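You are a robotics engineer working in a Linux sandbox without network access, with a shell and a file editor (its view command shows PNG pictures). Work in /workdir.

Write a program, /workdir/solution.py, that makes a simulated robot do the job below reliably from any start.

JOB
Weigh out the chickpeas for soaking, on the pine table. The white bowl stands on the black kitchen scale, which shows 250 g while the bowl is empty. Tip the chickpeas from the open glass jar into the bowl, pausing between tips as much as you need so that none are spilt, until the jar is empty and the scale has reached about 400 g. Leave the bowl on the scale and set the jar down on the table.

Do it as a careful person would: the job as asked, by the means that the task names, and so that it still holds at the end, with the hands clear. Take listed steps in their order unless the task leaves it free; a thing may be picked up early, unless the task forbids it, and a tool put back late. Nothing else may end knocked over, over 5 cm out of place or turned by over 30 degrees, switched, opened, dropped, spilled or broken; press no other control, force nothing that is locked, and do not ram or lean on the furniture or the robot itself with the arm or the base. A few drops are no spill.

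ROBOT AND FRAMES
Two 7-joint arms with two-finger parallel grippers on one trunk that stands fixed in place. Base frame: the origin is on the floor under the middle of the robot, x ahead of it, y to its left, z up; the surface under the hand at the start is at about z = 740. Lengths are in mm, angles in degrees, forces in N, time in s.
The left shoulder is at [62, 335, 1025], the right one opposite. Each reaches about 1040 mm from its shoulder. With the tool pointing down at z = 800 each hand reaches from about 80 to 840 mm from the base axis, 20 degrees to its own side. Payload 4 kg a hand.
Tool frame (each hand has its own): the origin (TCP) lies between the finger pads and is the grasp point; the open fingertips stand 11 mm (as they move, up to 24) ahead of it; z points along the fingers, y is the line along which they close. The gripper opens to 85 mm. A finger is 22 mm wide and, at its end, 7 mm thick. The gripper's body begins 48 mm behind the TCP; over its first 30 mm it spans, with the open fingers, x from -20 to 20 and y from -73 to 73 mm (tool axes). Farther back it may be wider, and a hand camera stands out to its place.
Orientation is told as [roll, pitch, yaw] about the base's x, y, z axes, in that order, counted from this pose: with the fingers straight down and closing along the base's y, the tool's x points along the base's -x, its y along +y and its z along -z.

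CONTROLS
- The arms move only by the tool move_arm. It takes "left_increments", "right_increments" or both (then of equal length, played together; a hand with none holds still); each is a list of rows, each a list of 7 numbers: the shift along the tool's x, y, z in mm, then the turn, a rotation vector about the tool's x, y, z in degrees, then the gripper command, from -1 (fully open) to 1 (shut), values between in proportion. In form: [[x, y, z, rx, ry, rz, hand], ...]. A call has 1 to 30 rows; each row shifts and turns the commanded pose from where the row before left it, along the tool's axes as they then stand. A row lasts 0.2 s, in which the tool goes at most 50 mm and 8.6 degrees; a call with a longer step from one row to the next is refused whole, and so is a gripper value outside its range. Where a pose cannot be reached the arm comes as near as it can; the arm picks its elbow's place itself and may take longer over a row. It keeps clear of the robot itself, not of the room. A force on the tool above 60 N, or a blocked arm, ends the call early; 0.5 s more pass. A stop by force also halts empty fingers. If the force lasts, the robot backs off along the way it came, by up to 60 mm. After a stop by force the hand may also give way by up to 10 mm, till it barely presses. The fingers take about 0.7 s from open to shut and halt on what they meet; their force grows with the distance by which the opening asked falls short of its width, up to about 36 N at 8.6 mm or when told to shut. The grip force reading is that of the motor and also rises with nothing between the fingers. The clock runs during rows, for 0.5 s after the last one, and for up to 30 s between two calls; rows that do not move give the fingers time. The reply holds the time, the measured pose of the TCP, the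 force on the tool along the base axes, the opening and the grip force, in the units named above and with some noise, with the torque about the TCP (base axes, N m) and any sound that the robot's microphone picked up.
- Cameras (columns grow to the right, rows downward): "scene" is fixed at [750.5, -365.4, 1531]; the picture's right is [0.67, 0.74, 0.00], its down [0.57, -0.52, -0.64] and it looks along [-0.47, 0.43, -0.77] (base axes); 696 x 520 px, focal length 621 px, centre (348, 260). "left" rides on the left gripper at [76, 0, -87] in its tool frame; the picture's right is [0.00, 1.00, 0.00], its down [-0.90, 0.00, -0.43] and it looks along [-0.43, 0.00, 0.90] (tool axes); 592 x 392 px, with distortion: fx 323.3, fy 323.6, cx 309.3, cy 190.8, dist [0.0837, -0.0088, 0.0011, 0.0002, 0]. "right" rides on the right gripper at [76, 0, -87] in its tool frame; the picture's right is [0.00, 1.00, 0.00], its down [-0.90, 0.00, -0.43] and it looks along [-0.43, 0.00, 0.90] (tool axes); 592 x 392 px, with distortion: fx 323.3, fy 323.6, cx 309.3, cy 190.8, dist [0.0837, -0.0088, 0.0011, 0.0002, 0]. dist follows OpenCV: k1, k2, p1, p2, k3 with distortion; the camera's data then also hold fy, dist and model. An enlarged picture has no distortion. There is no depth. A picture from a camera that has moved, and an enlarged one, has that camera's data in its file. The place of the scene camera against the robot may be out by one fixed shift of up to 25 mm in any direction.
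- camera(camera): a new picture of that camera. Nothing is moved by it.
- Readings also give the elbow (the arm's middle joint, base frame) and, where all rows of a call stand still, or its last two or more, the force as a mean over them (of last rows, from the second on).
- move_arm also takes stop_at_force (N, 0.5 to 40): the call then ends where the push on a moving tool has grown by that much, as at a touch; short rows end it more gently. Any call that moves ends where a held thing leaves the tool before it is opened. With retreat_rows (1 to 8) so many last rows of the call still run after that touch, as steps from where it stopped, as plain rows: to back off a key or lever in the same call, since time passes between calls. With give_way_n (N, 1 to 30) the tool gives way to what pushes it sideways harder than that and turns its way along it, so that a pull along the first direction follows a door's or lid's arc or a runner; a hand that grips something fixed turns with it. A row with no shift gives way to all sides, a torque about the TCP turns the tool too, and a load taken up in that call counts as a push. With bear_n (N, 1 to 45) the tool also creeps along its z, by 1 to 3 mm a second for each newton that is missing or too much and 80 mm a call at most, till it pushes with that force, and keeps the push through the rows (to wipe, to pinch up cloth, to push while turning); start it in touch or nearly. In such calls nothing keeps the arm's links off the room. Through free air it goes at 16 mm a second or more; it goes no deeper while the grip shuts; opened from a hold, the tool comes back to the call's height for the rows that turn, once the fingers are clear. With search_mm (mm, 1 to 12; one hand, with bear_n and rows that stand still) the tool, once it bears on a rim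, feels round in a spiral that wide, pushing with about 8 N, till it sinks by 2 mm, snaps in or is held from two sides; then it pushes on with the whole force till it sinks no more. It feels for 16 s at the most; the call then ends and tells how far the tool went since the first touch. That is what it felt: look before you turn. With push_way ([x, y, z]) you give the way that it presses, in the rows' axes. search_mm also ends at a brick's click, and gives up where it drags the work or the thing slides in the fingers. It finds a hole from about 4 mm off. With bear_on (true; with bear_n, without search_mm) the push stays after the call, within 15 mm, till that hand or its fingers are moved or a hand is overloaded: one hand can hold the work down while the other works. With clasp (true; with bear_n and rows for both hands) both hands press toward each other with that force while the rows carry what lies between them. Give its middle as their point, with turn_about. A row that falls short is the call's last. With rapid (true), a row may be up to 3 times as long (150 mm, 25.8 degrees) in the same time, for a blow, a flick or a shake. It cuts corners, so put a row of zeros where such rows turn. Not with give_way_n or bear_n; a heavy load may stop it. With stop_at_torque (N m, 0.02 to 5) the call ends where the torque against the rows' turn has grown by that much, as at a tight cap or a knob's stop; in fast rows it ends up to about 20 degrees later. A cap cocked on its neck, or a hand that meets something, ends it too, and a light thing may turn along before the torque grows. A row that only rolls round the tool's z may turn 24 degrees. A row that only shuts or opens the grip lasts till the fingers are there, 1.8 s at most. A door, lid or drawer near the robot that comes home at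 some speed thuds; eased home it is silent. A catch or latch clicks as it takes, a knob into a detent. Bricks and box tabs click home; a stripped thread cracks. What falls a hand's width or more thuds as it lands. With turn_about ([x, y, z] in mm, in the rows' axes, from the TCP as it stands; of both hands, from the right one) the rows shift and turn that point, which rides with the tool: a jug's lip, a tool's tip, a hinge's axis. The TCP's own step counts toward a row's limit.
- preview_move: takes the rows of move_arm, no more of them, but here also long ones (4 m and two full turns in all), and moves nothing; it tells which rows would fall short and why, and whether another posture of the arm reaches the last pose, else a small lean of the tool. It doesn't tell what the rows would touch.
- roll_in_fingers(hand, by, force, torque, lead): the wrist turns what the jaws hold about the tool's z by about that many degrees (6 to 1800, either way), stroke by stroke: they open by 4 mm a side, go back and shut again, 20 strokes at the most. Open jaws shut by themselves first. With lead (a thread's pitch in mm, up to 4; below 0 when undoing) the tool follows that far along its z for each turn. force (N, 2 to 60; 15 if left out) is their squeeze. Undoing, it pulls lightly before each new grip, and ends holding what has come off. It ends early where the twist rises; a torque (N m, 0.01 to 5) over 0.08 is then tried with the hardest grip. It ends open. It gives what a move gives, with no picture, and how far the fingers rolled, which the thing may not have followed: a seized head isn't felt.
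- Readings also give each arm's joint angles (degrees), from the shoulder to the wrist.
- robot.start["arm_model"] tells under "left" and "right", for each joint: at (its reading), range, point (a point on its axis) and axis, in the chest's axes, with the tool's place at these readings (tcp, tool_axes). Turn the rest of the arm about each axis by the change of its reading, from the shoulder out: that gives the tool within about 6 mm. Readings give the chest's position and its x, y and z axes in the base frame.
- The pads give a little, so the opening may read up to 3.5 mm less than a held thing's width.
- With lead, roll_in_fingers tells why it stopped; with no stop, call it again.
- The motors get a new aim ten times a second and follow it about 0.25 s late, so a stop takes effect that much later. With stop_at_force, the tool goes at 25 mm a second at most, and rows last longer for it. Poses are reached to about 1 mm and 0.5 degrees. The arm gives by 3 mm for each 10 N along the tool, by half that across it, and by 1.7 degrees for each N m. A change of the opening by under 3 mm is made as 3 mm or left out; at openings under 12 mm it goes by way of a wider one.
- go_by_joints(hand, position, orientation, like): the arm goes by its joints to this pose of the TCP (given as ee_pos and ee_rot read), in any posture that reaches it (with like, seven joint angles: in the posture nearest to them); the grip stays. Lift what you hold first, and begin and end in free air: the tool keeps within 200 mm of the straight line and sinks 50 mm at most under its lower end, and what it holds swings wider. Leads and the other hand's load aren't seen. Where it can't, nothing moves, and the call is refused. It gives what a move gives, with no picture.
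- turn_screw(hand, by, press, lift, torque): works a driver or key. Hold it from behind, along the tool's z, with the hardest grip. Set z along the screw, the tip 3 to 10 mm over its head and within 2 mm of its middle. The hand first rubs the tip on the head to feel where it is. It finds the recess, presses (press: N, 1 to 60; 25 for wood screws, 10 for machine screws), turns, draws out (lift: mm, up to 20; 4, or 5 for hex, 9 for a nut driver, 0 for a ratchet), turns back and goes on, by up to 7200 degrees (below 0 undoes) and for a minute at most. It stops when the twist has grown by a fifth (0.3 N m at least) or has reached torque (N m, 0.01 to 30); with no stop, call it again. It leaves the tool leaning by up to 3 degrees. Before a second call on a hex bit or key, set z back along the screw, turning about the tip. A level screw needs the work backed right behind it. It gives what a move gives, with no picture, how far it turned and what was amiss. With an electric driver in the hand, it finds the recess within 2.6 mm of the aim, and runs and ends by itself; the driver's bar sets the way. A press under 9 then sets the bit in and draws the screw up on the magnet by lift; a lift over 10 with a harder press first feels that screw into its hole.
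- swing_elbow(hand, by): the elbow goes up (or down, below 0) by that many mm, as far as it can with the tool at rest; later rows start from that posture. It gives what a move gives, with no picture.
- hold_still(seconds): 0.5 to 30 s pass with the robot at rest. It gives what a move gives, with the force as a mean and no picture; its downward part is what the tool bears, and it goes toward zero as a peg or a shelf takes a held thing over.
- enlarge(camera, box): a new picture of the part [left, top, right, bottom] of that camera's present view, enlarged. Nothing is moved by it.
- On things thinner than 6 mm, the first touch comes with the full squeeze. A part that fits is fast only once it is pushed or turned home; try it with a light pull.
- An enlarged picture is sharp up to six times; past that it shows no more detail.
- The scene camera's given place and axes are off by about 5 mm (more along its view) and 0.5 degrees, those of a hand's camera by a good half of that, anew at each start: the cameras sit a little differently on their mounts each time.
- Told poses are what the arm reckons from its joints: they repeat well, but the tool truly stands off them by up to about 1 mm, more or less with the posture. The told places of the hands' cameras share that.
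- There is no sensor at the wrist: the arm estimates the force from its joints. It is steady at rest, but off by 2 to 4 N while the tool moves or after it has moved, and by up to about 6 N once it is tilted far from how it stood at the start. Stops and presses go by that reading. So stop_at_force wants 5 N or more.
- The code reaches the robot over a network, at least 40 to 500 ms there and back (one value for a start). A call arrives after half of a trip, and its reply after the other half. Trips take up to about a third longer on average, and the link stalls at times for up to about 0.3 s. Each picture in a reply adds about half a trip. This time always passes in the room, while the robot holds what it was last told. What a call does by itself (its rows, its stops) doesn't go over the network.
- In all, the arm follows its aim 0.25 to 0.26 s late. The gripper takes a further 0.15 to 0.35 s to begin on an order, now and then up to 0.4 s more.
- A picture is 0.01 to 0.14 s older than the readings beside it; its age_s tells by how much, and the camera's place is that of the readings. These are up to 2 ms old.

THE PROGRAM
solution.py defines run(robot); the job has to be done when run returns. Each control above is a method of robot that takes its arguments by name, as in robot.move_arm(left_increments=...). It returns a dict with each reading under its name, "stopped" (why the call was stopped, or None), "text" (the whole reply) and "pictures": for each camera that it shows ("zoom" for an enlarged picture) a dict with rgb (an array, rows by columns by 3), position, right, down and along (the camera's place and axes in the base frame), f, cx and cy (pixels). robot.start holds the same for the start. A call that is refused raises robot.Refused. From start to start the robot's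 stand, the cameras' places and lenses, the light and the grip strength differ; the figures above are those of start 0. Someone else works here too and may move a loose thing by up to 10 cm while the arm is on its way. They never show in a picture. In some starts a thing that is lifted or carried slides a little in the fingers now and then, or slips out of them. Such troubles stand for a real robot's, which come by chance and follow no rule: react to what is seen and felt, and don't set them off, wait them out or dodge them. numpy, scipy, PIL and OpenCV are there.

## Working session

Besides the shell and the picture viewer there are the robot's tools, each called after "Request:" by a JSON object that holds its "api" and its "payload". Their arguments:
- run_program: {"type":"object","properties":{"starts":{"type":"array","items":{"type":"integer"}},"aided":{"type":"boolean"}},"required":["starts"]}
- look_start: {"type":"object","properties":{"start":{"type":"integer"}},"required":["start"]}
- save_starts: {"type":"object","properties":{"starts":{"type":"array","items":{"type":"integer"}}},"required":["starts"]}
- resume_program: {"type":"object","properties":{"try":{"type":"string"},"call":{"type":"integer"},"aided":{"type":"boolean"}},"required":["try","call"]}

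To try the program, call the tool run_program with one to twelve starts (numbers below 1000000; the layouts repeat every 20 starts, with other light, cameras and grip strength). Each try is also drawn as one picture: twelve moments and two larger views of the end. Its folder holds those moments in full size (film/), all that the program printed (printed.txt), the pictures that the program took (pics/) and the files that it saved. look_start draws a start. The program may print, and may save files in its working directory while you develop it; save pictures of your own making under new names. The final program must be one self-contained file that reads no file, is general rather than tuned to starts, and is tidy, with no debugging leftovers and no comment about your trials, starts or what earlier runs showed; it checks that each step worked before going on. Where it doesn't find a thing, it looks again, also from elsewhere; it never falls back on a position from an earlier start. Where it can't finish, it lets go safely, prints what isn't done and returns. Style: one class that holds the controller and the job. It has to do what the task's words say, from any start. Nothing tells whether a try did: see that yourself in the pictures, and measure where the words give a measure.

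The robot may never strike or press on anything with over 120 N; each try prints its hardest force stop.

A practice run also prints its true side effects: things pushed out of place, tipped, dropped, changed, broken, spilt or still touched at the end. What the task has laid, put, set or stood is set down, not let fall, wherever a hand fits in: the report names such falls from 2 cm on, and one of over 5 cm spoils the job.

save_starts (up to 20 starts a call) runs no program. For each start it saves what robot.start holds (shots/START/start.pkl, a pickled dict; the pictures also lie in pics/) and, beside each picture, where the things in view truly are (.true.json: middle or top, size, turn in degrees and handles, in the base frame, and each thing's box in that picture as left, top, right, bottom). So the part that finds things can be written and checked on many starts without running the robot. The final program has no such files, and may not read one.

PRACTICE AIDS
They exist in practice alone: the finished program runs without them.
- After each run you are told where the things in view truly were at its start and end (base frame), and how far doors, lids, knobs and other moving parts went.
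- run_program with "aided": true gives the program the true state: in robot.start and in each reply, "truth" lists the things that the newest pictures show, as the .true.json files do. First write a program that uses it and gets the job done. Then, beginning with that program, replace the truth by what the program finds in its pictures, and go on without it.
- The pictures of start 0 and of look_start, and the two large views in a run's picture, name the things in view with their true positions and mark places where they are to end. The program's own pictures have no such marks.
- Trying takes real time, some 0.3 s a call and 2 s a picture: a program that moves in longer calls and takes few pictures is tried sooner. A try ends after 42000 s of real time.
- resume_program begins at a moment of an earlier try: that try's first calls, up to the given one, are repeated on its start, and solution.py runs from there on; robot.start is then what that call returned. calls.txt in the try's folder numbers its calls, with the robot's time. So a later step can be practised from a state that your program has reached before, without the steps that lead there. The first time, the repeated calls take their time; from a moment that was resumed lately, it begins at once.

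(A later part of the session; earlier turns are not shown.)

Request:
{"api": "run_program", "payload": {"starts": [0], "aided": true}}

```text
start 0: the program ran to its end; ended at 4 s after 9 calls; force stops 0; side effects: none; picture: runs/002_start0/film.png
truly, at the start (base frame, mm): chickpea jar middle [530.0, -160.0, 804.0], turned -90.0 degrees; bowl middle [548.0, 50.0, 781.0], turned -90.0 degrees; kitchen scale tare button middle [444.0, -5.0, 759.0], slid to -0.0 (shut 0.0, open 2.0); kitchen scale middle [530.0, 50.0, 749.0], turned -90.0 degrees
truly, at the end (base frame, mm): chickpea jar middle [530.0, -160.0, 804.0], turned -90.0 degrees; bowl middle [548.0, 50.0, 781.0], turned -90.0 degrees; kitchen scale tare button middle [444.0, -5.0, 759.0], slid to -0.0 (shut 0.0, open 2.0); kitchen scale middle [530.0, 50.0, 749.0], turned -90.0 degrees; lid middle [800.0, -220.0, 747.0], turned -90.0 degrees
truly, parts that move: kitchen scale tare button slides from 0 (shut) to 2 (open) mm: -0 at the start, -0 to -0 on the way, -0 at the end
out the base axes)', 'truth': [{'name': 'chickpea jar', 'centre': [530.0, -160.0, 804.0], 'size': [80.0, 80.0, 128.0], 'yaw': -90.0, 'tilt': 0, 'foot_top_z': [740.0, 868.0]}, {'name': 'bowl', 'centre': [548.0, 50.0, 781.0], 'size': [150.0, 146.0, 47.0], 'yaw': -90.0, 'tilt': 0, 'foot_top_z': [758.0, 805.0]}, {'name': 'kitchen scale tare button', 'centre': [444.0, -5.0, 759.0], 'handles': [[444.0, -5.0, 761.0]], 'moves': 'slides', 'axis': [0.0, 0.0, -1.0], 'now': -0.0, 'shut_open': [0.0, 2.0]}, {'name': 'kitchen scale', 'centre': [530.0, 50.0, 749.0], 'size': [170.0, 220.0, 18.0], 'yaw': -90.0, 'tilt': 0, 'foot_top_z': [740.0, 758.0]}, {'name': 'lid', 'centre': [800.0, -220.0, 747.0], 'size':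 [68.0, 68.0, 15.0], 'yaw': -90.0, 'tilt': 0, 'foot_top_z': [740.0, 755.0]}], 'pictures': {}}
{'stopped': None, 'text': 'every row is in reach', 'every row is in reach': '', 'truth': [{'name': 'chickpea jar', 'centre': [530.0, -160.0, 804.0], 'size': [80.0, 80.0, 128.0], 'yaw': -90.0, 'tilt': 0, 'foot_top_z': [740.0, 868.0]}, {'name': 'bowl', 'centre': [548.0, 50.0, 781.0], 'size': [150.0, 146.0, 47.0], 'yaw': -90.0, 'tilt': 0, 'foot_top_z': [758.0, 805.0]}, {'name': 'kitchen scale tare button', 'centre': [444.0, -5.0, 759.0], 'handles': [[444.0, -5.0, 761.0]], 'moves': 'slides', 'axis': [0.0, 0.0, -1.0], 'now': -0.0, 'shut_open': [0.0, 2.0]}, {'name': 'kitchen scale', 'centre': [530.0, 50.0, 749.0], 'size': [170.0, 220.0, 18.0], 'yaw': -90.0, 'tilt': 0, 'foot_top_z': [740.0, 758.0]}, {'name': 'lid', 'centre': [800.0, -220.0, 747.0], 'size': [68.0, 68.0, 15.0], 'yaw': -90.0, 'tilt': 0, 'foot_top_z': [740.0, 755.0]}], 'pictures': {}}
{'stopped': None, 'text': 'every row is in reach', 'every row is in reach': '', 'truth': [{'name': 'chickpea jar', 'centre': [530.0, -160.0, 804.0], 'size': [80.0, 80.0, 128.0], 'yaw': -90.0, 'tilt': 0, 'foot_top_z': [740.0, 868.0]}, {'name': 'bowl', 'centre': [548.0, 50.0, 781.0], 'size': [150.0, 146.0, 47.0], 'yaw': -90.0, 'tilt': 0, 'foot_top_z': [758.0, 805.0]}, {'name': 'kitchen scale tare button', 'centre': [444.0, -5.0, 759.0], 'handles': [[444.0, -5.0, 761.0]], 'moves': 'slides', 'axis': [0.0, 0.0, -1.0], 'now': -0.0, 'shut_open': [0.0, 2.0]}, {'name': 'kitchen scale', 'centre': [530.0, 50.0, 749.0], 'size': [170.0, 220.0, 18.0], 'yaw': -90.0, 'tilt': 0, 'foot_top_z': [740.0, 758.0]}, {'name': 'lid', 'centre': [800.0, -220.0, 747.0], 'size': [68.0, 68.0, 15.0], 'yaw': -90.0, 'tilt': 0, 'foot_top_z': [740.0, 755.0]}], 'pictures': {}}
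```

```bash
cd /workdir; ls -R runs | head -60; cat runs/002_start0/calls.txt; grep -v truth runs/002_start0/printed.txt | cut -c1-600 | head -70; grep -o "^{'stopped.\{0,700\}" runs/002_start0/printed.txt | cut -c1-700
```

```text
runs:
002_start0

runs/002_start0:
calls.txt
film
film.png
pics
printed.txt
solution.py

runs/002_start0/film:
00_0s.png
01_0s.png
02_0s.png
03_0s.png
04_0s.png
05_0s.png
06_4s.png
07_4s.png
08_4s.png
09_4s.png
10_4s.png
11_4s.png

runs/002_start0/pics:
000_left.json
000_left.png
000_right.json
000_right.png
000_scene.json
000_scene.png
001_zoom.json
001_zoom.png
002_zoom.json
002_zoom.png
003_zoom.json
003_zoom.png
004_zoom.json
004_zoom.png
006_zoom.json
006_zoom.png
1 0.1 s enlarge
2 0.3 s enlarge
3 0.6 s enlarge
4 0.8 s enlarge
5 3.6 s move_arm
6 3.7 s enlarge
7 4.0 s preview_move
8 4.1 s preview_move
9 4.2 s preview_move
[{'name': 'chickpea jar', 'centre': [530.0, -160.0, 804.0], 'size': [80.0, 80.0, 128.0], 'yaw': -90.0, 'tilt': 0, 'foot_top_z': [740.0, 868.0]}, {'name': 'bowl', 'centre': [548.0, 50.0, 781.0], 'size': [150.0, 146.0, 47.0], 'yaw': -90.0, 'tilt': 0, 'foot_top_z': [758.0, 805.0]}, {'name': 'kitchen scale tare button', 'centre': [444.0, -5.0, 759.0], 'handles': [[444.0, -5.0, 761.0]], 'moves': 'slides', 'axis': [0.0, 0.0, -1.0], 'now': -0.0, 'shut_open': [0.0, 2.0]}, {'name': 'kitchen scale', 'centre': [530.0, 50.0, 749.0], 'size': [170.0, 220.0, 18.0], 'yaw': -90.0, 'tilt': 0, 'foot_top_z': [740
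4.33 times; it has an f, cx and cy of its own
{'position': array([ 750.5, -365.4, 1531. ]), 'right': array([0.67  , 0.7424, 0.    ]), 'down': array([ 0.5726, -0.5167, -0.6365]), 'along': array([-0.4726,  0.4265, -0.7712]), 'f': 2690.1, 'cx': 348.0, 'cy': -563.3, 'age_s': 0.024, 'rgb': (520, 696, 3)}
2.89 times; it has an f, cx and cy of its own
{'position': array([ 750.5, -365.4, 1531. ]), 'right': array([0.67  , 0.7424, 0.    ]), 'down': array([ 0.5726, -0.5167, -0.6365]), 'along': array([-0.4726,  0.4265, -0.7712]), 'f': 1793.4, 'cx': 38.9, 'cy': -86.7, 'age_s': 0.04, 'rgb': (520, 696, 3)}
{'position': array([ 303.6, -259.1, 1232.1]), 'right': array([ 3.e-04,  1.e+00, -0.e+00]), 'down': array([ 9.025e-01, -3.000e-04,  4.309e-01]), 'along': array([ 4.309e-01, -2.000e-04, -9.025e-01]), 'f': 1159.1, 'cx': 45.7, 'cy': 145.7, 'age_s': 0.017, 'rgb': (393, 592, 3)}
time_s: 3.6
left_ee_pos: [452.6, 81.4, 1083.0]
left_ee_rot: [0.0, 0.0, 0.0]
left_wrist_force: [-0.2, 0.1, -0.2]
left_moment: [-0.01, -0.03, 0.01]
left_finger_gap: 85.2
left_grasp_force: 0.1
left_joint angles: [19.8, 22.4, -19.5, 73.0, 7.3, 85.8, 141.6]
left_elbow: [211.0, 281.9, 1415.3]
right_ee_pos: [481.0, -157.5, 995.2]
right_ee_rot: [0.0, 0.0, -0.1]
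right_wrist_force: [-0.5, -0.6, 0.0]
right_moment: [0.18, -0.02, -0.02]
right_finger_gap: 85.2
right_grasp_force: 0.1
right_joint angles: [157.3, -41.8, 102.2, 89.5, 41.1, 82.3, 122.1]
right_elbow: [319.0, -424.0, 1342.9]
right joints allow a turn about the tool's z of: [320.0, -70.0]
chest position: [-0.1, 0.1, 1024.6]
chest axes: [[1.0, 0.0, 0.0], [0.0, 1.0, 0.0], [0.0, 0.0, 1.0]]
dict_keys([])
{'stopped': None, 'text': 'right hand would fall short: row 1 (row 1: joint 1, 6 at its end (1 is at the shoulder); short by 1.0 mm and 22.0 degrees; no clear posture reaches the last pose from here; it does with the tool turned by [15.0, 0.0, -26.0] degrees about the base axes)', 'right hand would fall short': 'row 1 (row 1: joint 1, 6 at its end (1 is at the shoulder); short by 1.0 mm and 22.0 degrees; no clear posture reaches the last pose from here; it does with the tool turned by [15.0, 0.0, -26.0] degrees about the base axes)', 'truth': [{'name': 'chickpea jar', 'centre': [530.0, -160.0, 804.0], 'size': [80.0, 80.0, 128.0], 'yaw': -90.0, 'tilt': 0, 'foot_top_z': [740.0, 868.0]}, {'name
{'stopped': None, 'text': 'every row is in reach', 'every row is in reach': '', 'truth': [{'name': 'chickpea jar', 'centre': [530.0, -160.0, 804.0], 'size': [80.0, 80.0, 128.0], 'yaw': -90.0, 'tilt': 0, 'foot_top_z': [740.0, 868.0]}, {'name': 'bowl', 'centre': [548.0, 50.0, 781.0], 'size': [150.0, 146.0, 47.0], 'yaw': -90.0, 'tilt': 0, 'foot_top_z': [758.0, 805.0]}, {'name': 'kitchen scale tare button', 'centre': [444.0, -5.0, 759.0], 'handles': [[444.0, -5.0, 761.0]], 'moves': 'slides', 'axis': [0.0, 0.0, -1.0], 'now': -0.0, 'shut_open': [0.0, 2.0]}, {'name': 'kitchen scale', 'centre': [530.0, 50.0, 749.0], 'size': [170.0, 220.0, 18.0], 'yaw': -90.0, 'tilt': 0, 'foot_top_z': [740.0, 758.0]}
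{'stopped': None, 'text': 'every row is in reach', 'every row is in reach': '', 'truth': [{'name': 'chickpea jar', 'centre': [530.0, -160.0, 804.0], 'size': [80.0, 80.0, 128.0], 'yaw': -90.0, 'tilt': 0, 'foot_top_z': [740.0, 868.0]}, {'name': 'bowl', 'centre': [548.0, 50.0, 781.0], 'size': [150.0, 146.0, 47.0], 'yaw': -90.0, 'tilt': 0, 'foot_top_z': [758.0, 805.0]}, {'name': 'kitchen scale tare button', 'centre': [444.0, -5.0, 759.0], 'handles': [[444.0, -5.0, 761.0]], 'moves': 'slides', 'axis': [0.0, 0.0, -1.0], 'now': -0.0, 'shut_open': [0.0, 2.0]}, {'name': 'kitchen scale', 'centre': [530.0, 50.0, 749.0], 'size': [170.0, 220.0, 18.0], 'yaw': -90.0, 'tilt': 0, 'foot_top_z': [740.0, 758.0]}
```

View /workdir/runs/002_start0/pics/001_zoom.png

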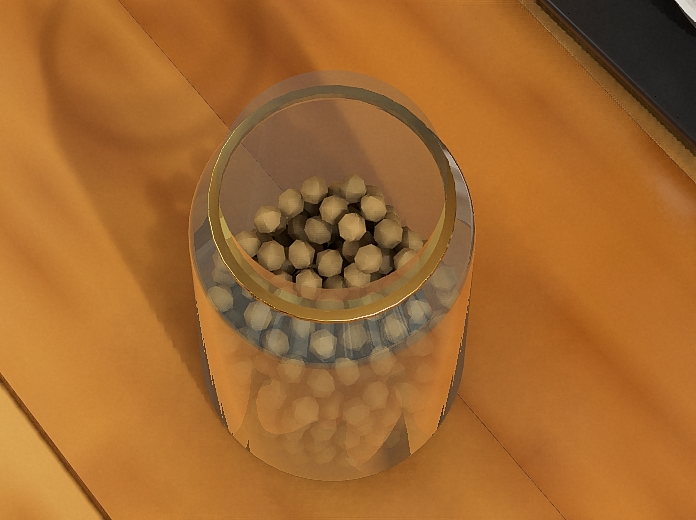

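View /workdir/runs/002_start0/pics/002_zoom.png

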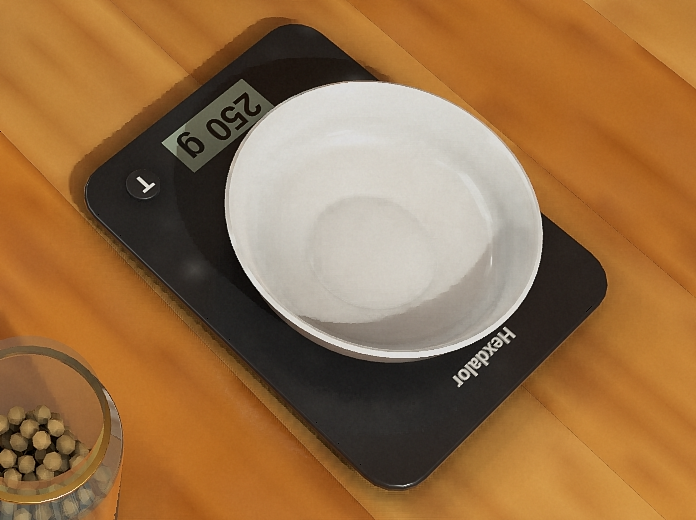

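View /workdir/runs/002_start0/pics/006_zoom.png

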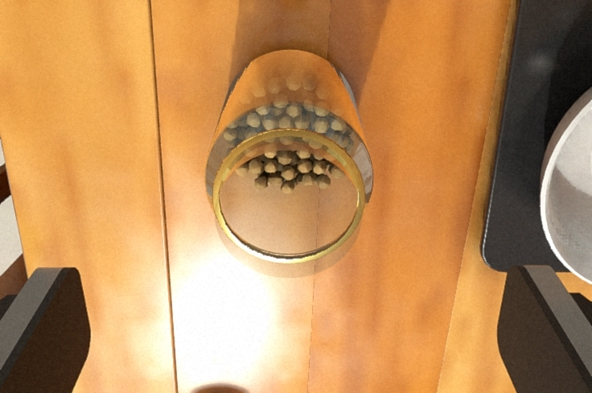

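View /workdir/runs/002_start0/film.png

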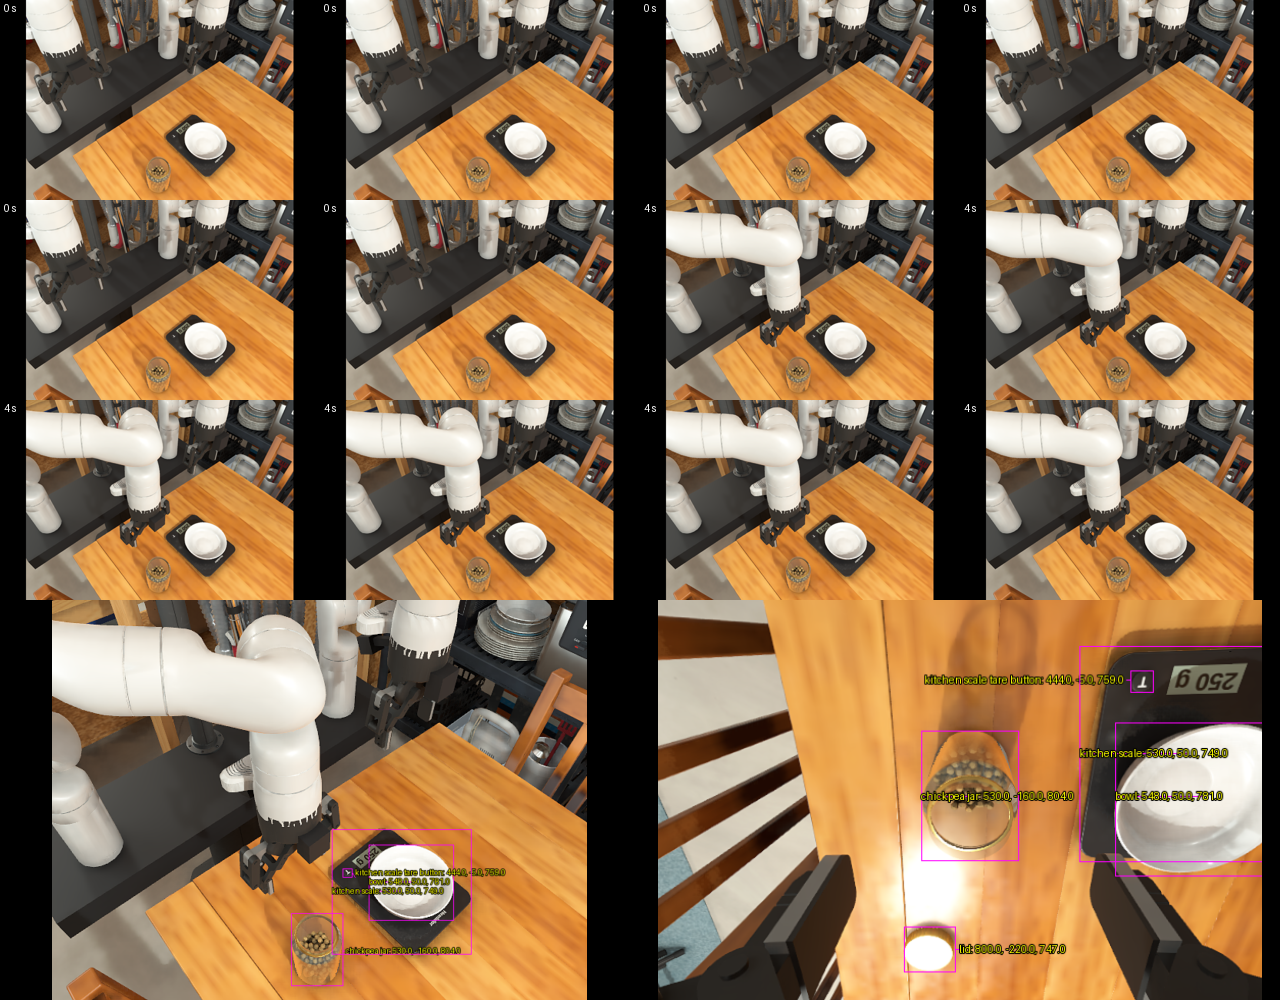

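```bash
mkdir -p /workdir/dev; cd /workdir; cat > dev/kin.py <<'EOF'
import numpy as np, pickle
from scipy.spatial.transform import Rotation as Rot
from scipy.optimize import least_squares
D=pickle.load(open('/workdir/shots/0/start.pkl','rb'))
CH=np.array(D['chest position'])
def fk(h,q,full=False):
    m=D['arm_model'][h]
    R=np.eye(3);t=np.zeros(3);pts=[]
    for i in range(7):
        p=np.array(m['point'][i]);a=np.array(m['axis'][i]);a=a/np.linalg.norm(a)
        pts.append(R@p+t+CH)
        Ri=Rot.from_rotvec(a*np.radians(q[i]-m['at'][i])).as_matrix()
        t=t+R@(p-Ri@p);R=R@Ri
    P=R@np.array(m['tcp'])+t+CH; A=R@np.array(m['tool_axes']).T
    return (P,A,np.array(pts)) if full else (P,A)
def ik(h,P,A,q0,w=0.01):
    rg=np.array(D['arm_model'][h]['range'])
    def res(q):
        p,a=fk(h,q)
        return np.r_[p-P,300*Rot.from_matrix(a@A.T).as_rotvec(),w*(q-q0)]
    s=least_squares(res,np.clip(q0,rg[:,0]+2,rg[:,1]-2),bounds=(rg[:,0]+1,rg[:,1]-1))
    return s.x,np.linalg.norm(s.fun[:6])
def side(az,pitch,up=True):
    az,pitch=np.radians([az,pitch])
    z=np.array([np.cos(az)*np.cos(pitch),np.sin(az)*np.cos(pitch),-np.sin(pitch)])
    x=np.array([0,0,1.])-z*z[2];x/=np.linalg.norm(x)
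    if not up:x=-x
    return np.c_[x,np.cross(z,x),z]
if __name__=='__main__':
    np.set_printoptions(precision=0,suppress=True,linewidth=150)
    print(fk('right',[157.3,-41.8,102.2,89.5,41.1,82.3,122.1]))
    for s in range(20):
        d=pickle.load(open(f'/workdir/shots/{s}/start.pkl','rb')); print(s,d['right_joint angles'],d['left_joint angles'])
    rng=np.random.default_rng(0)
    for az in (0,25,45):
        print('az',az)
        sols=[]
        for k in range(25):
            q0=rng.uniform(-1,1,7)*[170,120,170,70,170,110,170]+[0,0,0,72,0,0,0]
            q,e=ik('right',np.array([530,-160,805.]),side(az,10),q0)
            if e<1: sols.append((q,fk('right',q,True)[2][3]))
        for q,el in sorted(sols,key=lambda s:s[1][1]): print('  ',q,el)
EOF
python3 dev/kin.py
```

```text
(array([ 481., -157.,  995.]), array([[-1.,  0., -0.],
       [ 0.,  1., -0.],
       [ 0., -0., -1.]]))
0 [122.5, -28.0, 73.2, 88.0, 27.2, 99.5, 133.5] [19.8, 22.4, -19.5, 73.0, 7.3, 85.8, 141.6]
1 [6.7, 18.7, -31.4, 71.1, 9.7, 92.6, 143.7] [-6.3, 14.1, -38.8, 74.8, 8.8, 94.0, 149.0]
2 [20.7, 4.8, -13.7, 80.3, 1.2, 95.0, 145.7] [6.1, 20.4, -33.1, 79.0, 11.1, 83.8, 141.5]
3 [47.6, 20.9, 76.1, 80.9, -20.3, 93.6, -153.8] [41.8, 11.4, 3.7, 74.3, -0.7, 94.4, 141.7]
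4 [-18.7, 17.5, -56.4, 80.7, 14.5, 89.4, 143.4] [-2.0, 10.9, -28.5, 75.3, 5.2, 95.1, 154.4]
5 [-20.9, 12.4, -51.5, 73.8, 9.8, 98.3, 151.5] [37.7, 10.1, -0.2, 75.7, 0.0, 94.2, 142.1]
6 [124.2, -29.8, 74.2, 91.9, 28.8, 96.1, 131.1] [39.7, 13.4, -1.4, 75.2, 0.3, 91.4, 139.0]
7 [-30.9, 17.6, -68.4, 81.9, 16.3, 91.4, 143.8] [-13.7, 8.8, -37.2, 85.2, 5.3, 87.8, 156.7]
8 [-49.2, 22.3, -90.5, 86.9, 22.4, 92.9, 139.8] [-10.4, 13.6, -42.1, 78.4, 9.1, 91.2, 149.5]
9 [-52.5, 32.7, -90.3, 86.6, 32.8, 93.1, 144.0] [17.6, 34.8, -22.8, 55.1, 12.8, 92.2, 143.9]
10 [32.8, 4.9, -0.5, 76.5, 0.2, 98.5, 146.8] [25.7, 1.0, -4.2, 80.8, 0.1, 98.3, 150.2]
11 [10.3, 5.6, -26.0, 80.9, 2.5, 94.0, 144.1] [36.7, 8.1, 0.6, 77.3, -0.1, 94.7, 144.0]
12 [-37.2, 30.8, -77.2, 79.5, 29.9, 92.4, 143.4] [6.5, 17.8, -30.2, 70.8, 8.8, 93.7, 145.1]
13 [-29.7, 19.3, -68.9, 84.7, 18.0, 88.3, 141.4] [-0.9, 18.1, -39.2, 73.6, 11.3, 92.1, 143.6]
14 [29.1, 0.1, 0.0, 82.0, 0.0, 97.9, 150.9] [33.7, 7.1, -1.8, 77.5, 0.2, 95.4, 144.5]
15 [-41.4, 30.0, -80.0, 80.3, 29.6, 93.3, 144.9] [-15.4, 18.1, -53.6, 81.0, 14.5, 88.0, 142.7]
16 [-33.6, 30.2, -72.6, 79.8, 28.7, 90.2, 143.6] [6.4, 19.5, -31.4, 78.9, 10.1, 84.3, 142.7]
17 [-17.0, 13.5, -49.3, 73.9, 10.2, 97.1, 149.9] [27.8, 11.4, -13.8, 70.8, 2.7, 98.0, 139.0]
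18 [-31.4, 20.5, -72.1, 85.3, 19.4, 88.3, 139.9] [3.6, 18.9, -34.2, 77.7, 10.6, 86.5, 143.0]
19 [-35.9, 15.4, -69.5, 83.8, 14.5, 90.6, 147.3] [-15.2, 15.0, -49.7, 76.5, 11.4, 93.6, 147.3]
az 0
   [  32.   79.  -15.  136.  -41. -116.  -10.] [ 413. -116. 1107.]
   [  32.   79.  -15.  136.  -41. -116.  -10.] [ 413. -116. 1107.]
   [  37.   78.   -9.  136.  -44. -111.  -16.] [ 390.  -85. 1116.]
   [-146.  -78.  174.  137.  -39. -111.  -16.] [ 389.  -83. 1116.]
   [ 57.  77.  12. 137. -48. -93. -34.] [ 290.   11. 1115.]
   [ 106.  122.   72.  138.   -1.  -40. -124.] [-31.  11. 795.]
   [ -79. -118. -108.  135.   -7.  -41. -115.] [-23.  29. 821.]
   [ 104.  117.   68.  138.  -11.  -41. -112.] [-20.  35. 830.]
   [ -84. -109. -115.  135.  -20.  -45.  -96.] [  3.  61. 880.]
   [ 72.  82.  29. 137. -47. -77. -48.] [ 198.   64. 1078.]
   [ 79.  87.  37. 138. -45. -69. -56.] [ 146.   82. 1043.]
   [ 87.  93.  46. 138. 140.  59. 113.] [ 89.  89. 995.]
az 25
   [ -48.  125.  -63.  141. -152.   75.  -74.] [ 287. -593.  788.]
   [-48. 125. -63. 141.  28. -75. 106.] [ 288. -593.  788.]
   [-48. 125. -63. 141.  28. -75. 106.] [ 288. -593.  788.]
   [-48. 125. -63. 141.  28. -75. 106.] [ 288. -593.  788.]
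   [ 128. -125.  121.  144. -150.   75.  -74.] [ 288. -593.  788.]
   [ 128. -125.  121.  144.   30.  -75.  106.] [ 288. -593.  788.]
   [-36. 107. -50. 141.  33. -88.  81.] [ 381. -573.  903.]
   [  -3.   84.  -15.  142.   25. -116.   32.] [ 478. -356. 1069.]
   [  76.  125.   67.  144.  -30.  -98. -105.] [154.  -2. 778.]
   [ 76. 125.  67. 144. 150.  98.  75.] [154.  -2. 778.]
   [ 76. 125.  67. 144. 150.  98.  75.] [154.  -2. 778.]
   [  75.  124.   66.  144.  -30.  -98. -104.] [157.   0. 782.]
   [ 58. 102.  48. 143. 157. 116. 110.] [284.  15. 935.]
   [  58.  102.   48.  143.  -23. -116.  -70.] [284.  15. 934.]
   [  58.  102.   48.  143.  -23. -116.  -70.] [284.  15. 934.]
   [ 69. 115.  60. 144. 151. 105.  89.] [203.  21. 841.]
   [ 65. 110.  55. 144. 153. 110.  97.] [234.  24. 879.]
az 45
   [ 115. -112.  120.  135.   23.  -32.   99.] [ 238. -680.  873.]
   [ 109. -124.  110.  135.  174.   30.  -46.] [ 190. -656.  793.]
   [ 109. -125.  110.  135.  172.   30.  -44.] [ 187. -654.  788.]
   [ 109. -125.  110.  135.  172.   30.  -44.] [ 187. -654.  788.]
   [ 109. -125.  110.  135.   -7.  -30.  136.] [ 187. -654.  788.]
   [ 109. -125.  110.  135.   -7.  -30.  136.] [ 187. -654.  788.]
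   [-36.  82. -30. 132.  55. -67.  44.] [ 392. -581. 1083.]
   [ 170.  -75. -174.  133. -122.  100. -160.] [ 462. -384. 1136.]
   [   9.   77.   22.  134.   48. -116.    6.] [ 467. -273. 1114.]
```

```bash
cd /workdir; cat > dev/geo.py <<'EOF'
import numpy as np, pickle, cv2, json
from PIL import Image
def shot(s,c): return pickle.load(open(f'/workdir/shots/{s}/start.pkl','rb'))['pictures'][c]
def load(path):
    p=json.load(open(path.replace('.png','.json')))
    for k in ('position','right','down','along','dist'):
        if k in p: p[k]=np.array(p[k],float)
    p['rgb']=np.array(Image.open(path).convert('RGB')); return p
def ray(p,u,v):
    if 'dist' in p:
        K=np.array([[p['f'],0,p['cx']],[0,p['fy'],p['cy']],[0,0,1]])
        x,y=cv2.undistortPoints(np.array([[[u,v]]],float),K,np.array(p['dist'],float))[0,0]
    else: x,y=(u-p['cx'])/p['f'],(v-p['cy'])/p['f']
    d=x*p['right']+y*p['down']+p['along'];return d/np.linalg.norm(d)
def onz(p,u,v,z):
    d=ray(p,u,v);return p['position']+d*(z-p['position'][2])/d[2]
def proj(p,X):
    X=np.atleast_2d(X)-p['position'];x=X@p['right']/(X@p['along']);y=X@p['down']/(X@p['along'])
    if 'dist' in p:
        k1,k2,p1,p2,k3=p['dist'];r2=x*x+y*y;g=1+k1*r2+k2*r2*r2
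        x,y=x*g+2*p1*x*y+p2*(r2+2*x*x),y*g+p1*(r2+2*y*y)+2*p2*x*y
    return np.c_[x*p['f']+p['cx'],y*p.get('fy',p['f'])+p['cy']]
def tri(obs):
    A=np.zeros((3,3));b=np.zeros(3)
    for o,d in obs:
        M=np.eye(3)-np.outer(d,d);A+=M;b+=M@o
    X=np.linalg.solve(A,b);return X,[np.linalg.norm(np.cross(X-o,d)) for o,d in obs]
EOF
python3 - <<'EOF'
import sys; sys.path.insert(0,'dev')
from geo import *
np.set_printoptions(precision=0,suppress=True)
p=shot(0,'scene'); print('table corners',onz(p,123,405,740),onz(p,503,160,740))
off={s:[50,150,100][s%3] if s<15 else 100 for s in range(20)}
def o(s,c,u,v,rel=True):
    p=shot(s,c);return (p['position']-(np.array([0,off[s]-50,0]) if rel else 0),ray(p,u,v))
k=1.5
# chair post top (montage pixel -> picture pixel)
def ms(s,X,Y): return o(s,'scene',(X-464*(s%4))*k,(Y-346*(s//4))*520/346)
def ms2(s,X,Y): return o(s,'scene',(X-464*(s%4))*k,(Y-346*(s//4))*520/346,False)
def mr(s,X,Y): return o(s,'right',(X-464*(s%4))*592/464,(Y-307*(s//4))*392/307)
print('chair post top',tri([ms(4,22,469),ms(6,1031,446),ms(9,522,844),ms(15,1437,1234),mr(0,80,115),mr(3,1541,42)]))
print('plate corner right front top',tri([ms2(4,58,480),ms2(9,576,828),ms2(15,1451,1217),ms2(6,1118,468),ms2(13,474,1225)]))
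print('plate corner left front top',tri([ms2(15,1818,1184),ms2(13,847,1172),ms2(17,815,1510),ms2(11,1754,848)]))
print('post foot',tri([ms2(4,258,453),ms2(9,759,788),ms2(15,1630,1155),ms2(13,657,1140)]))
EOF
```

```text
table corners [ 250. -334.  740.] [280. 457. 740.]
chair post top (array([ 401., -450.,  923.]), [np.float64(15.260938527719842), np.float64(9.230605857645278), np.float64(7.197198677783498), np.float64(11.133464970873673), np.float64(8.153137360807829), np.float64(6.6270569445365135)])
plate corner right front top (array([ 160., -456.,  736.]), [np.float64(14.44315264476694), np.float64(6.404141795970648), np.float64(10.97841322725177), np.float64(15.463073922960973), np.float64(10.411951106946962)])
plate corner left front top (array([168., 462., 734.]), [np.float64(21.783452452623074), np.float64(7.485660719610113), np.float64(4.560943580750873), np.float64(21.9269343303171)])
post foot (array([ 12.,  -4., 787.]), [np.float64(2.717199425257896), np.float64(4.767729452232066), np.float64(8.299101194200098), np.float64(10.768977721462052)])
```

```bash
cd /workdir; python3 - <<'EOF'
import sys; sys.path.insert(0,'dev')
from kin import *
np.set_printoptions(precision=0,suppress=True,linewidth=150)
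rng=np.random.default_rng(0)
def sols(h,P,A,n=16):
    out=[]
    for k in range(n):
        q0=rng.uniform(-1,1,7)*[170,120,170,70,170,110,170]+[0,0,0,72,0,0,0]
        q,e=ik(h,np.array(P,float),A,q0)
        if e<1 and q[1]>0: out.append((q,fk(h,q,True)[2][3]))
    return sorted(out,key=lambda s:-s[1][2])
for P in ([530,-160,805],[530,-60,805],[548,60,860]):
  for az in (0,-20,-40):
    print(P,az)
    for q,el in sols('left',P,side(az,10))[:5]: print('  ',q,el)
EOF
```

```text
[530, -160, 805] 0
   [  71.   73.   -0.   86.  104.   74. -159.] [ 194.  -48. 1151.]
   [ 78.  73.  11.  86. -83. -65.  20.] [ 149.  -62. 1148.]
   [ 56.  77. -26.  85. -60. -93.  29.] [ 294.   -5. 1124.]
   [  99.   83.   48.   87.   68.   35. -155.] [   3.  -85. 1068.]
   [ 102.   87.   56.   87. -123.  -28.   31.] [ -21.  -83. 1038.]
[530, -160, 805] -20
   [ 70.  70.   9. 105. -48. -70.  -1.] [ 197.  -40. 1169.]
   [ 45.  75. -27. 104. -34. -92.  24.] [ 349.   46. 1137.]
   [103.  90.  59. 106. 137.  30. 133.] [ -26.  -82. 1018.]
   [105.  94.  65. 106. -37. -26. -58.] [-43. -76. 986.]
   [ 111.  109.   81.  106.    3.  -19. -112.] [-70. -43. 880.]
[530, -160, 805] -40
   [ 60.  70.  12. 114. -14. -80. -12.] [ 262.  -10. 1168.]
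   [ 44.  70. -10. 113.  -8. -84.   8.] [ 349.   60. 1168.]
   [ 88.  86.  51. 115. 162.  68. 126.] [  82.  -89. 1051.]
   [ 97. 100.  68. 115. -16. -61. -78.] [ 19. -82. 948.]
   [ 99. 104.  72. 115. 165.  59.  95.] [  8. -74. 918.]
[530, -60, 805] 0
   [ 89.  75.  31. 106. -78. -50.  -4.] [  73.  -76. 1134.]
   [ 94.  78.  40. 106.  99.  42. 174.] [  35.  -82. 1108.]
   [ 95.  78.  40. 106.  99.  41. 174.] [  34.  -82. 1107.]
   [  35.   85.  -47.  104.  -39. -116.   32.] [ 405.   93. 1066.]
   [112. 103.  75. 107. 174.  -2.  78.] [-83. -52. 921.]
[530, -60, 805] -20
   [ 58.  70.   1. 120. -37. -88.  -7.] [ 275.   -2. 1168.]
   [ 61.  70.   5. 120. -38. -85. -10.] [ 255.  -14. 1168.]
   [ 67.  71.  12. 120. 141.  81. 164.] [ 222.  -33. 1163.]
   [  46.   72.  -14.  120.  148.   96. -174.] [ 343.   48. 1157.]
   [  31.   79.  -33.  119.  158.  106. -155.] [ 416.  123. 1110.]
[530, -60, 805] -40
   [  27.   73.  -15.  125. -174.   96. -163.] [ 422.  155. 1146.]
   [  5.  86. -43. 125.  15. -90.  49.] [ 479.  300. 1055.]
   [ 78.  87.  48. 127. -14. -90. -55.] [ 156.  -79. 1040.]
   [ -14.  125.  -80.  124. -160.   72.  -74.] [395. 426. 788.]
   [ -14.  125.  -80.  124. -160.   72.  -74.] [395. 426. 788.]
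[548, 60, 860] 0
   [ 73.  64.  22. 127. 124.  68. 162.] [ 179.  -29. 1208.]
   [ 80.  67.  32. 127. 125.  59. 155.] [ 132.  -52. 1186.]
   [  25.   74.  -41.  125.  -41. -116.   21.] [ 428.  165. 1146.]
   [ 92.  76.  49. 128. -49. -44. -39.] [  56.  -79. 1125.]
   [ 106.  103.   78.  128.    4.  -25. -109.] [-45. -66. 927.]
[548, 60, 860] -20
   [ 83.  87.  58. 139. -18. -77. -69.] [ 118.  -87. 1038.]
   [ 86.  91.  62. 139. -16. -75. -75.] [ 102.  -88. 1011.]
   [ 88.  96.  67. 139. -14. -73. -82.] [ 84. -87. 978.]
[548, 60, 860] -40
   [  23.   65.    9.  137.   22. -103.    0.] [ 412.  185. 1204.]
   [  4.  66. -14. 137.  26. -93.  22.] [ 443.  306. 1196.]
   [  37.   68.   26.  138.   17. -109.  -16.] [ 377.  102. 1181.]
   [ -5.  70. -26. 136.  27. -88.  32.] [ 451.  367. 1174.]
   [ -7.  71. -29. 136.  27. -87.  35.] [ 453.  383. 1166.]
```

```bash
cd /workdir; cat > dev/common.py <<'EOF'
import numpy as np, cv2
from scipy.spatial.transform import Rotation as Rot
R0=np.diag([-1.,1,-1])
def pose(r,h): return np.array(r[h+'_ee_pos'],float), Rot.from_euler('xyz',r[h+'_ee_rot'],degrees=True).as_matrix()@R0
def rpy(A): return Rot.from_matrix(A@R0.T).as_euler('xyz',degrees=True).tolist()
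def side(az,pitch):
    az,pitch=np.radians([az,pitch])
    z=np.array([np.cos(az)*np.cos(pitch),np.sin(az)*np.cos(pitch),-np.sin(pitch)])
    x=np.array([0,0,1.])-z*z[2];x/=np.linalg.norm(x)
    return np.c_[x,np.cross(z,x),z]
def rows(P0,A0,P1,A1,g,step=40,turn=8):
    rv=Rot.from_matrix(A0.T@A1).as_rotvec()
    n=max(1,int(np.ceil(max(np.linalg.norm(P1-P0)/step,np.degrees(np.linalg.norm(rv))/turn))))
    out=[];A=A0
    for i in range(n):
        out.append([*(A.T@(P1-P0)/n),*np.degrees(rv/n),g]);A=A@Rot.from_rotvec(rv/n).as_matrix()
    return [[float(v) for v in r] for r in out]
def brief(r,h='left'):
    return (r['time_s'],r['stopped'],r[h+'_ee_pos'],r[h+'_ee_rot'],r[h+'_joint angles'],'F',r[h+'_wrist_force'],r[h+'_moment'],'gap',r[h+'_finger_gap'],r[h+'_grasp_force'])
EOF
cat dev/common.py > solution.py; cat >> solution.py <<'EOF'
def run(robot):
    r=robot.start
    def go(h,P,A,g=-1,**k):
        nonlocal r
        P0,A0=pose(r,h); rs=rows(P0,A0,np.array(P,float),A,g,**k)
        for i in range(0,len(rs),30):
            r=robot.move_arm(**{h+'_increments':rs[i:i+30]})
        print(brief(r,h))
    go('right',[381,-330,1200],R0)
    A=side(0,10)
    r=robot.go_by_joints(hand='left',position=[540,-100,1000],orientation=rpy(A),like=[62,68,0,105,-55,-80,10]); print(r['text'])
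    robot.camera(camera='scene'); robot.camera(camera='left')
    A2=side(0,0)@Rot.from_euler('z',-90,degrees=True).as_matrix()
    go('left',[540,-100,960],A2)
    go('right',[350,-110,1200],R0)
    robot.camera(camera='right'); robot.enlarge(camera='right',box=[140,40,480,265])
    robot.camera(camera='scene')
    go('left',[540,-100,960],side(0,0))
    robot.enlarge(camera='right',box=[140,40,480,265])
    go('left',[540,-100,960],side(0,0)@Rot.from_euler('z',-170,degrees=True).as_matrix())
    robot.enlarge(camera='right',box=[140,40,480,265])
EOF
```

```text
(no output)
```

Request:
{"api": "run_program", "payload": {"starts": [0]}}

```text
start 0: the program ran to its end; ended at 26 s after 13 calls; force stops 0; side effects: none; picture: runs/003_start0/film.png
truly, at the start (base frame, mm): chickpea jar middle [530.0, -160.0, 804.0], turned -90.0 degrees; bowl middle [548.0, 50.0, 781.0], turned -90.0 degrees; kitchen scale tare button middle [444.0, -5.0, 759.0], slid to -0.0 (shut 0.0, open 2.0); kitchen scale middle [530.0, 50.0, 749.0], turned -90.0 degrees
truly, at the end (base frame, mm): chickpea jar middle [530.0, -160.0, 804.0], turned -90.0 degrees; bowl middle [548.0, 50.0, 781.0], turned -90.0 degrees; kitchen scale tare button middle [444.0, -5.0, 759.0], slid to -0.0 (shut 0.0, open 2.0); kitchen scale middle [530.0, 50.0, 749.0], turned -90.0 degrees; lid middle [800.0, -220.0, 747.0], turned -90.0 degrees
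truly, parts that move: kitchen scale tare button slides from 0 (shut) to 2 (open) mm: -0 at the start, -0 to -0 on the way, -0 at the end
(1.2, None, [381.3, -330.0, 1200.3], [0.3, -0.2, -0.1], [114.6, -30.5, 67.4, 78.0, 30.2, 111.4, 141.7], 'F', [-0.6, -0.7, 0.3], [0.32, 0.01, 0.05], 'gap', 85.2, 0.1)
time_s: 10.1
left_ee_pos: [539.7, -99.5, 1000.4]
left_ee_rot: [-0.9, 80.0, 178.9]
left_wrist_force: [-0.8, -3.0, 2.5]
left_moment: [-0.28, 0.4, -0.07]
left_finger_gap: 85.2
left_grasp_force: 0.1
left_joint angles: [63.4, 45.5, -6.5, 103.1, -74.0, -73.7, 32.3]
left_elbow: [199.2, 64.9, 1320.1]
right_ee_pos: [381.1, -329.5, 1200.0]
right_ee_rot: [0.0, -0.1, -0.1]
right_wrist_force: [-1.1, -0.2, 0.1]
right_moment: [0.09, -0.17, 0.11]
right_finger_gap: 85.2
right_grasp_force: 0.0
right_joint angles: [114.8, -30.4, 67.6, 78.0, 30.2, 111.5, 141.7]
right_elbow: [156.0, -514.9, 1390.9]
chest position: [-0.1, 0.1, 1024.6]
chest axes: [[1.0, 0.0, 0.0], [0.0, 1.0, 0.0], [0.0, 0.0, 1.0]]
(13.8, None, [540.4, -100.8, 959.9], [90.1, -0.4, -89.7], [59.3, 58.5, -13.7, 101.8, -64.3, -92.2, -67.0], 'F', [-1.7, -1.6, 2.6], [-0.3, 0.43, -0.45], 'gap', 85.2, 0.0)
(16.4, None, [349.8, -111.1, 1200.2], [0.1, -0.1, -0.1], [158.2, -20.7, 93.3, 71.6, 21.6, 105.9, 121.5], 'F', [-1.5, -0.4, 1.3], [0.14, -0.19, 0.08], 'gap', 85.2, 0.0)
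(20.2, None, [540.2, -100.6, 960.4], [-80.4, 90.0, 99.7], [67.4, 57.0, -1.2, 102.4, -69.2, -83.4, 19.8], 'F', [-0.8, -1.6, 2.4], [-0.17, 0.45, -0.38], 'gap', 85.2, 0.1)
(25.5, None, [540.2, -99.7, 960.0], [89.2, -80.0, -89.1], [50.4, 61.5, -27.6, 101.9, -57.4, -101.5, -141.4], 'F', [-1.3, -1.6, 4.3], [-0.12, 0.72, -0.32], 'gap', 85.2, 0.0)
```

```bash
cd /workdir; ls runs/003_start0/pics; python3 - <<'EOF'
import sys; sys.path.insert(0,'dev')
from geo import *
from common import *
import glob
fs=sorted(glob.glob('runs/003_start0/pics/*zoom.png'))
p=load(fs[0]); im=cv2.resize(p['rgb'],None,fx=2.5,fy=2.5,interpolation=cv2.INTER_CUBIC)
P=np.array([540.4,-100.8,959.9]);A=Rot.from_euler('xyz',[90.1,-0.4,-89.7],degrees=True).as_matrix()@R0
for x in range(-100,121,20):
  for z in range(-240,41,20):
    u=proj(p,P+A@[x,0,z])[0]*2.5
    cv2.circle(im,tuple(int(a) for a in u),2,(0,255,0),-1)
    if x==-100 or z==40: cv2.putText(im,f'{x},{z}',tuple(int(a) for a in u),0,0.45,(0,0,255),1)
cv2.imwrite('/tmp/a.png',im[...,::-1])
fs=sorted(glob.glob('runs/003_start0/pics/0[01][0-9]_*.png'))[3:]
print(fs)
ims=[cv2.resize(cv2.imread(f),(592,420)) for f in fs]
while len(ims)%3: ims.append(ims[0]*0)
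cv2.imwrite('/tmp/b.png',np.vstack([np.hstack(ims[i:i+3]) for i in range(0,len(ims),3)]))
EOF
```

```text
000_left.json
000_left.png
000_right.json
000_right.png
000_scene.json
000_scene.png
004_scene.json
004_scene.png
005_left.json
005_left.png
009_right.json
009_right.png
010_zoom.json
010_zoom.png
011_scene.json
011_scene.png
013_zoom.json
013_zoom.png
016_zoom.json
016_zoom.png
['runs/003_start0/pics/004_scene.png', 'runs/003_start0/pics/005_left.png', 'runs/003_start0/pics/009_right.png', 'runs/003_start0/pics/010_zoom.png', 'runs/003_start0/pics/011_scene.png', 'runs/003_start0/pics/013_zoom.png', 'runs/003_start0/pics/016_zoom.png']
```

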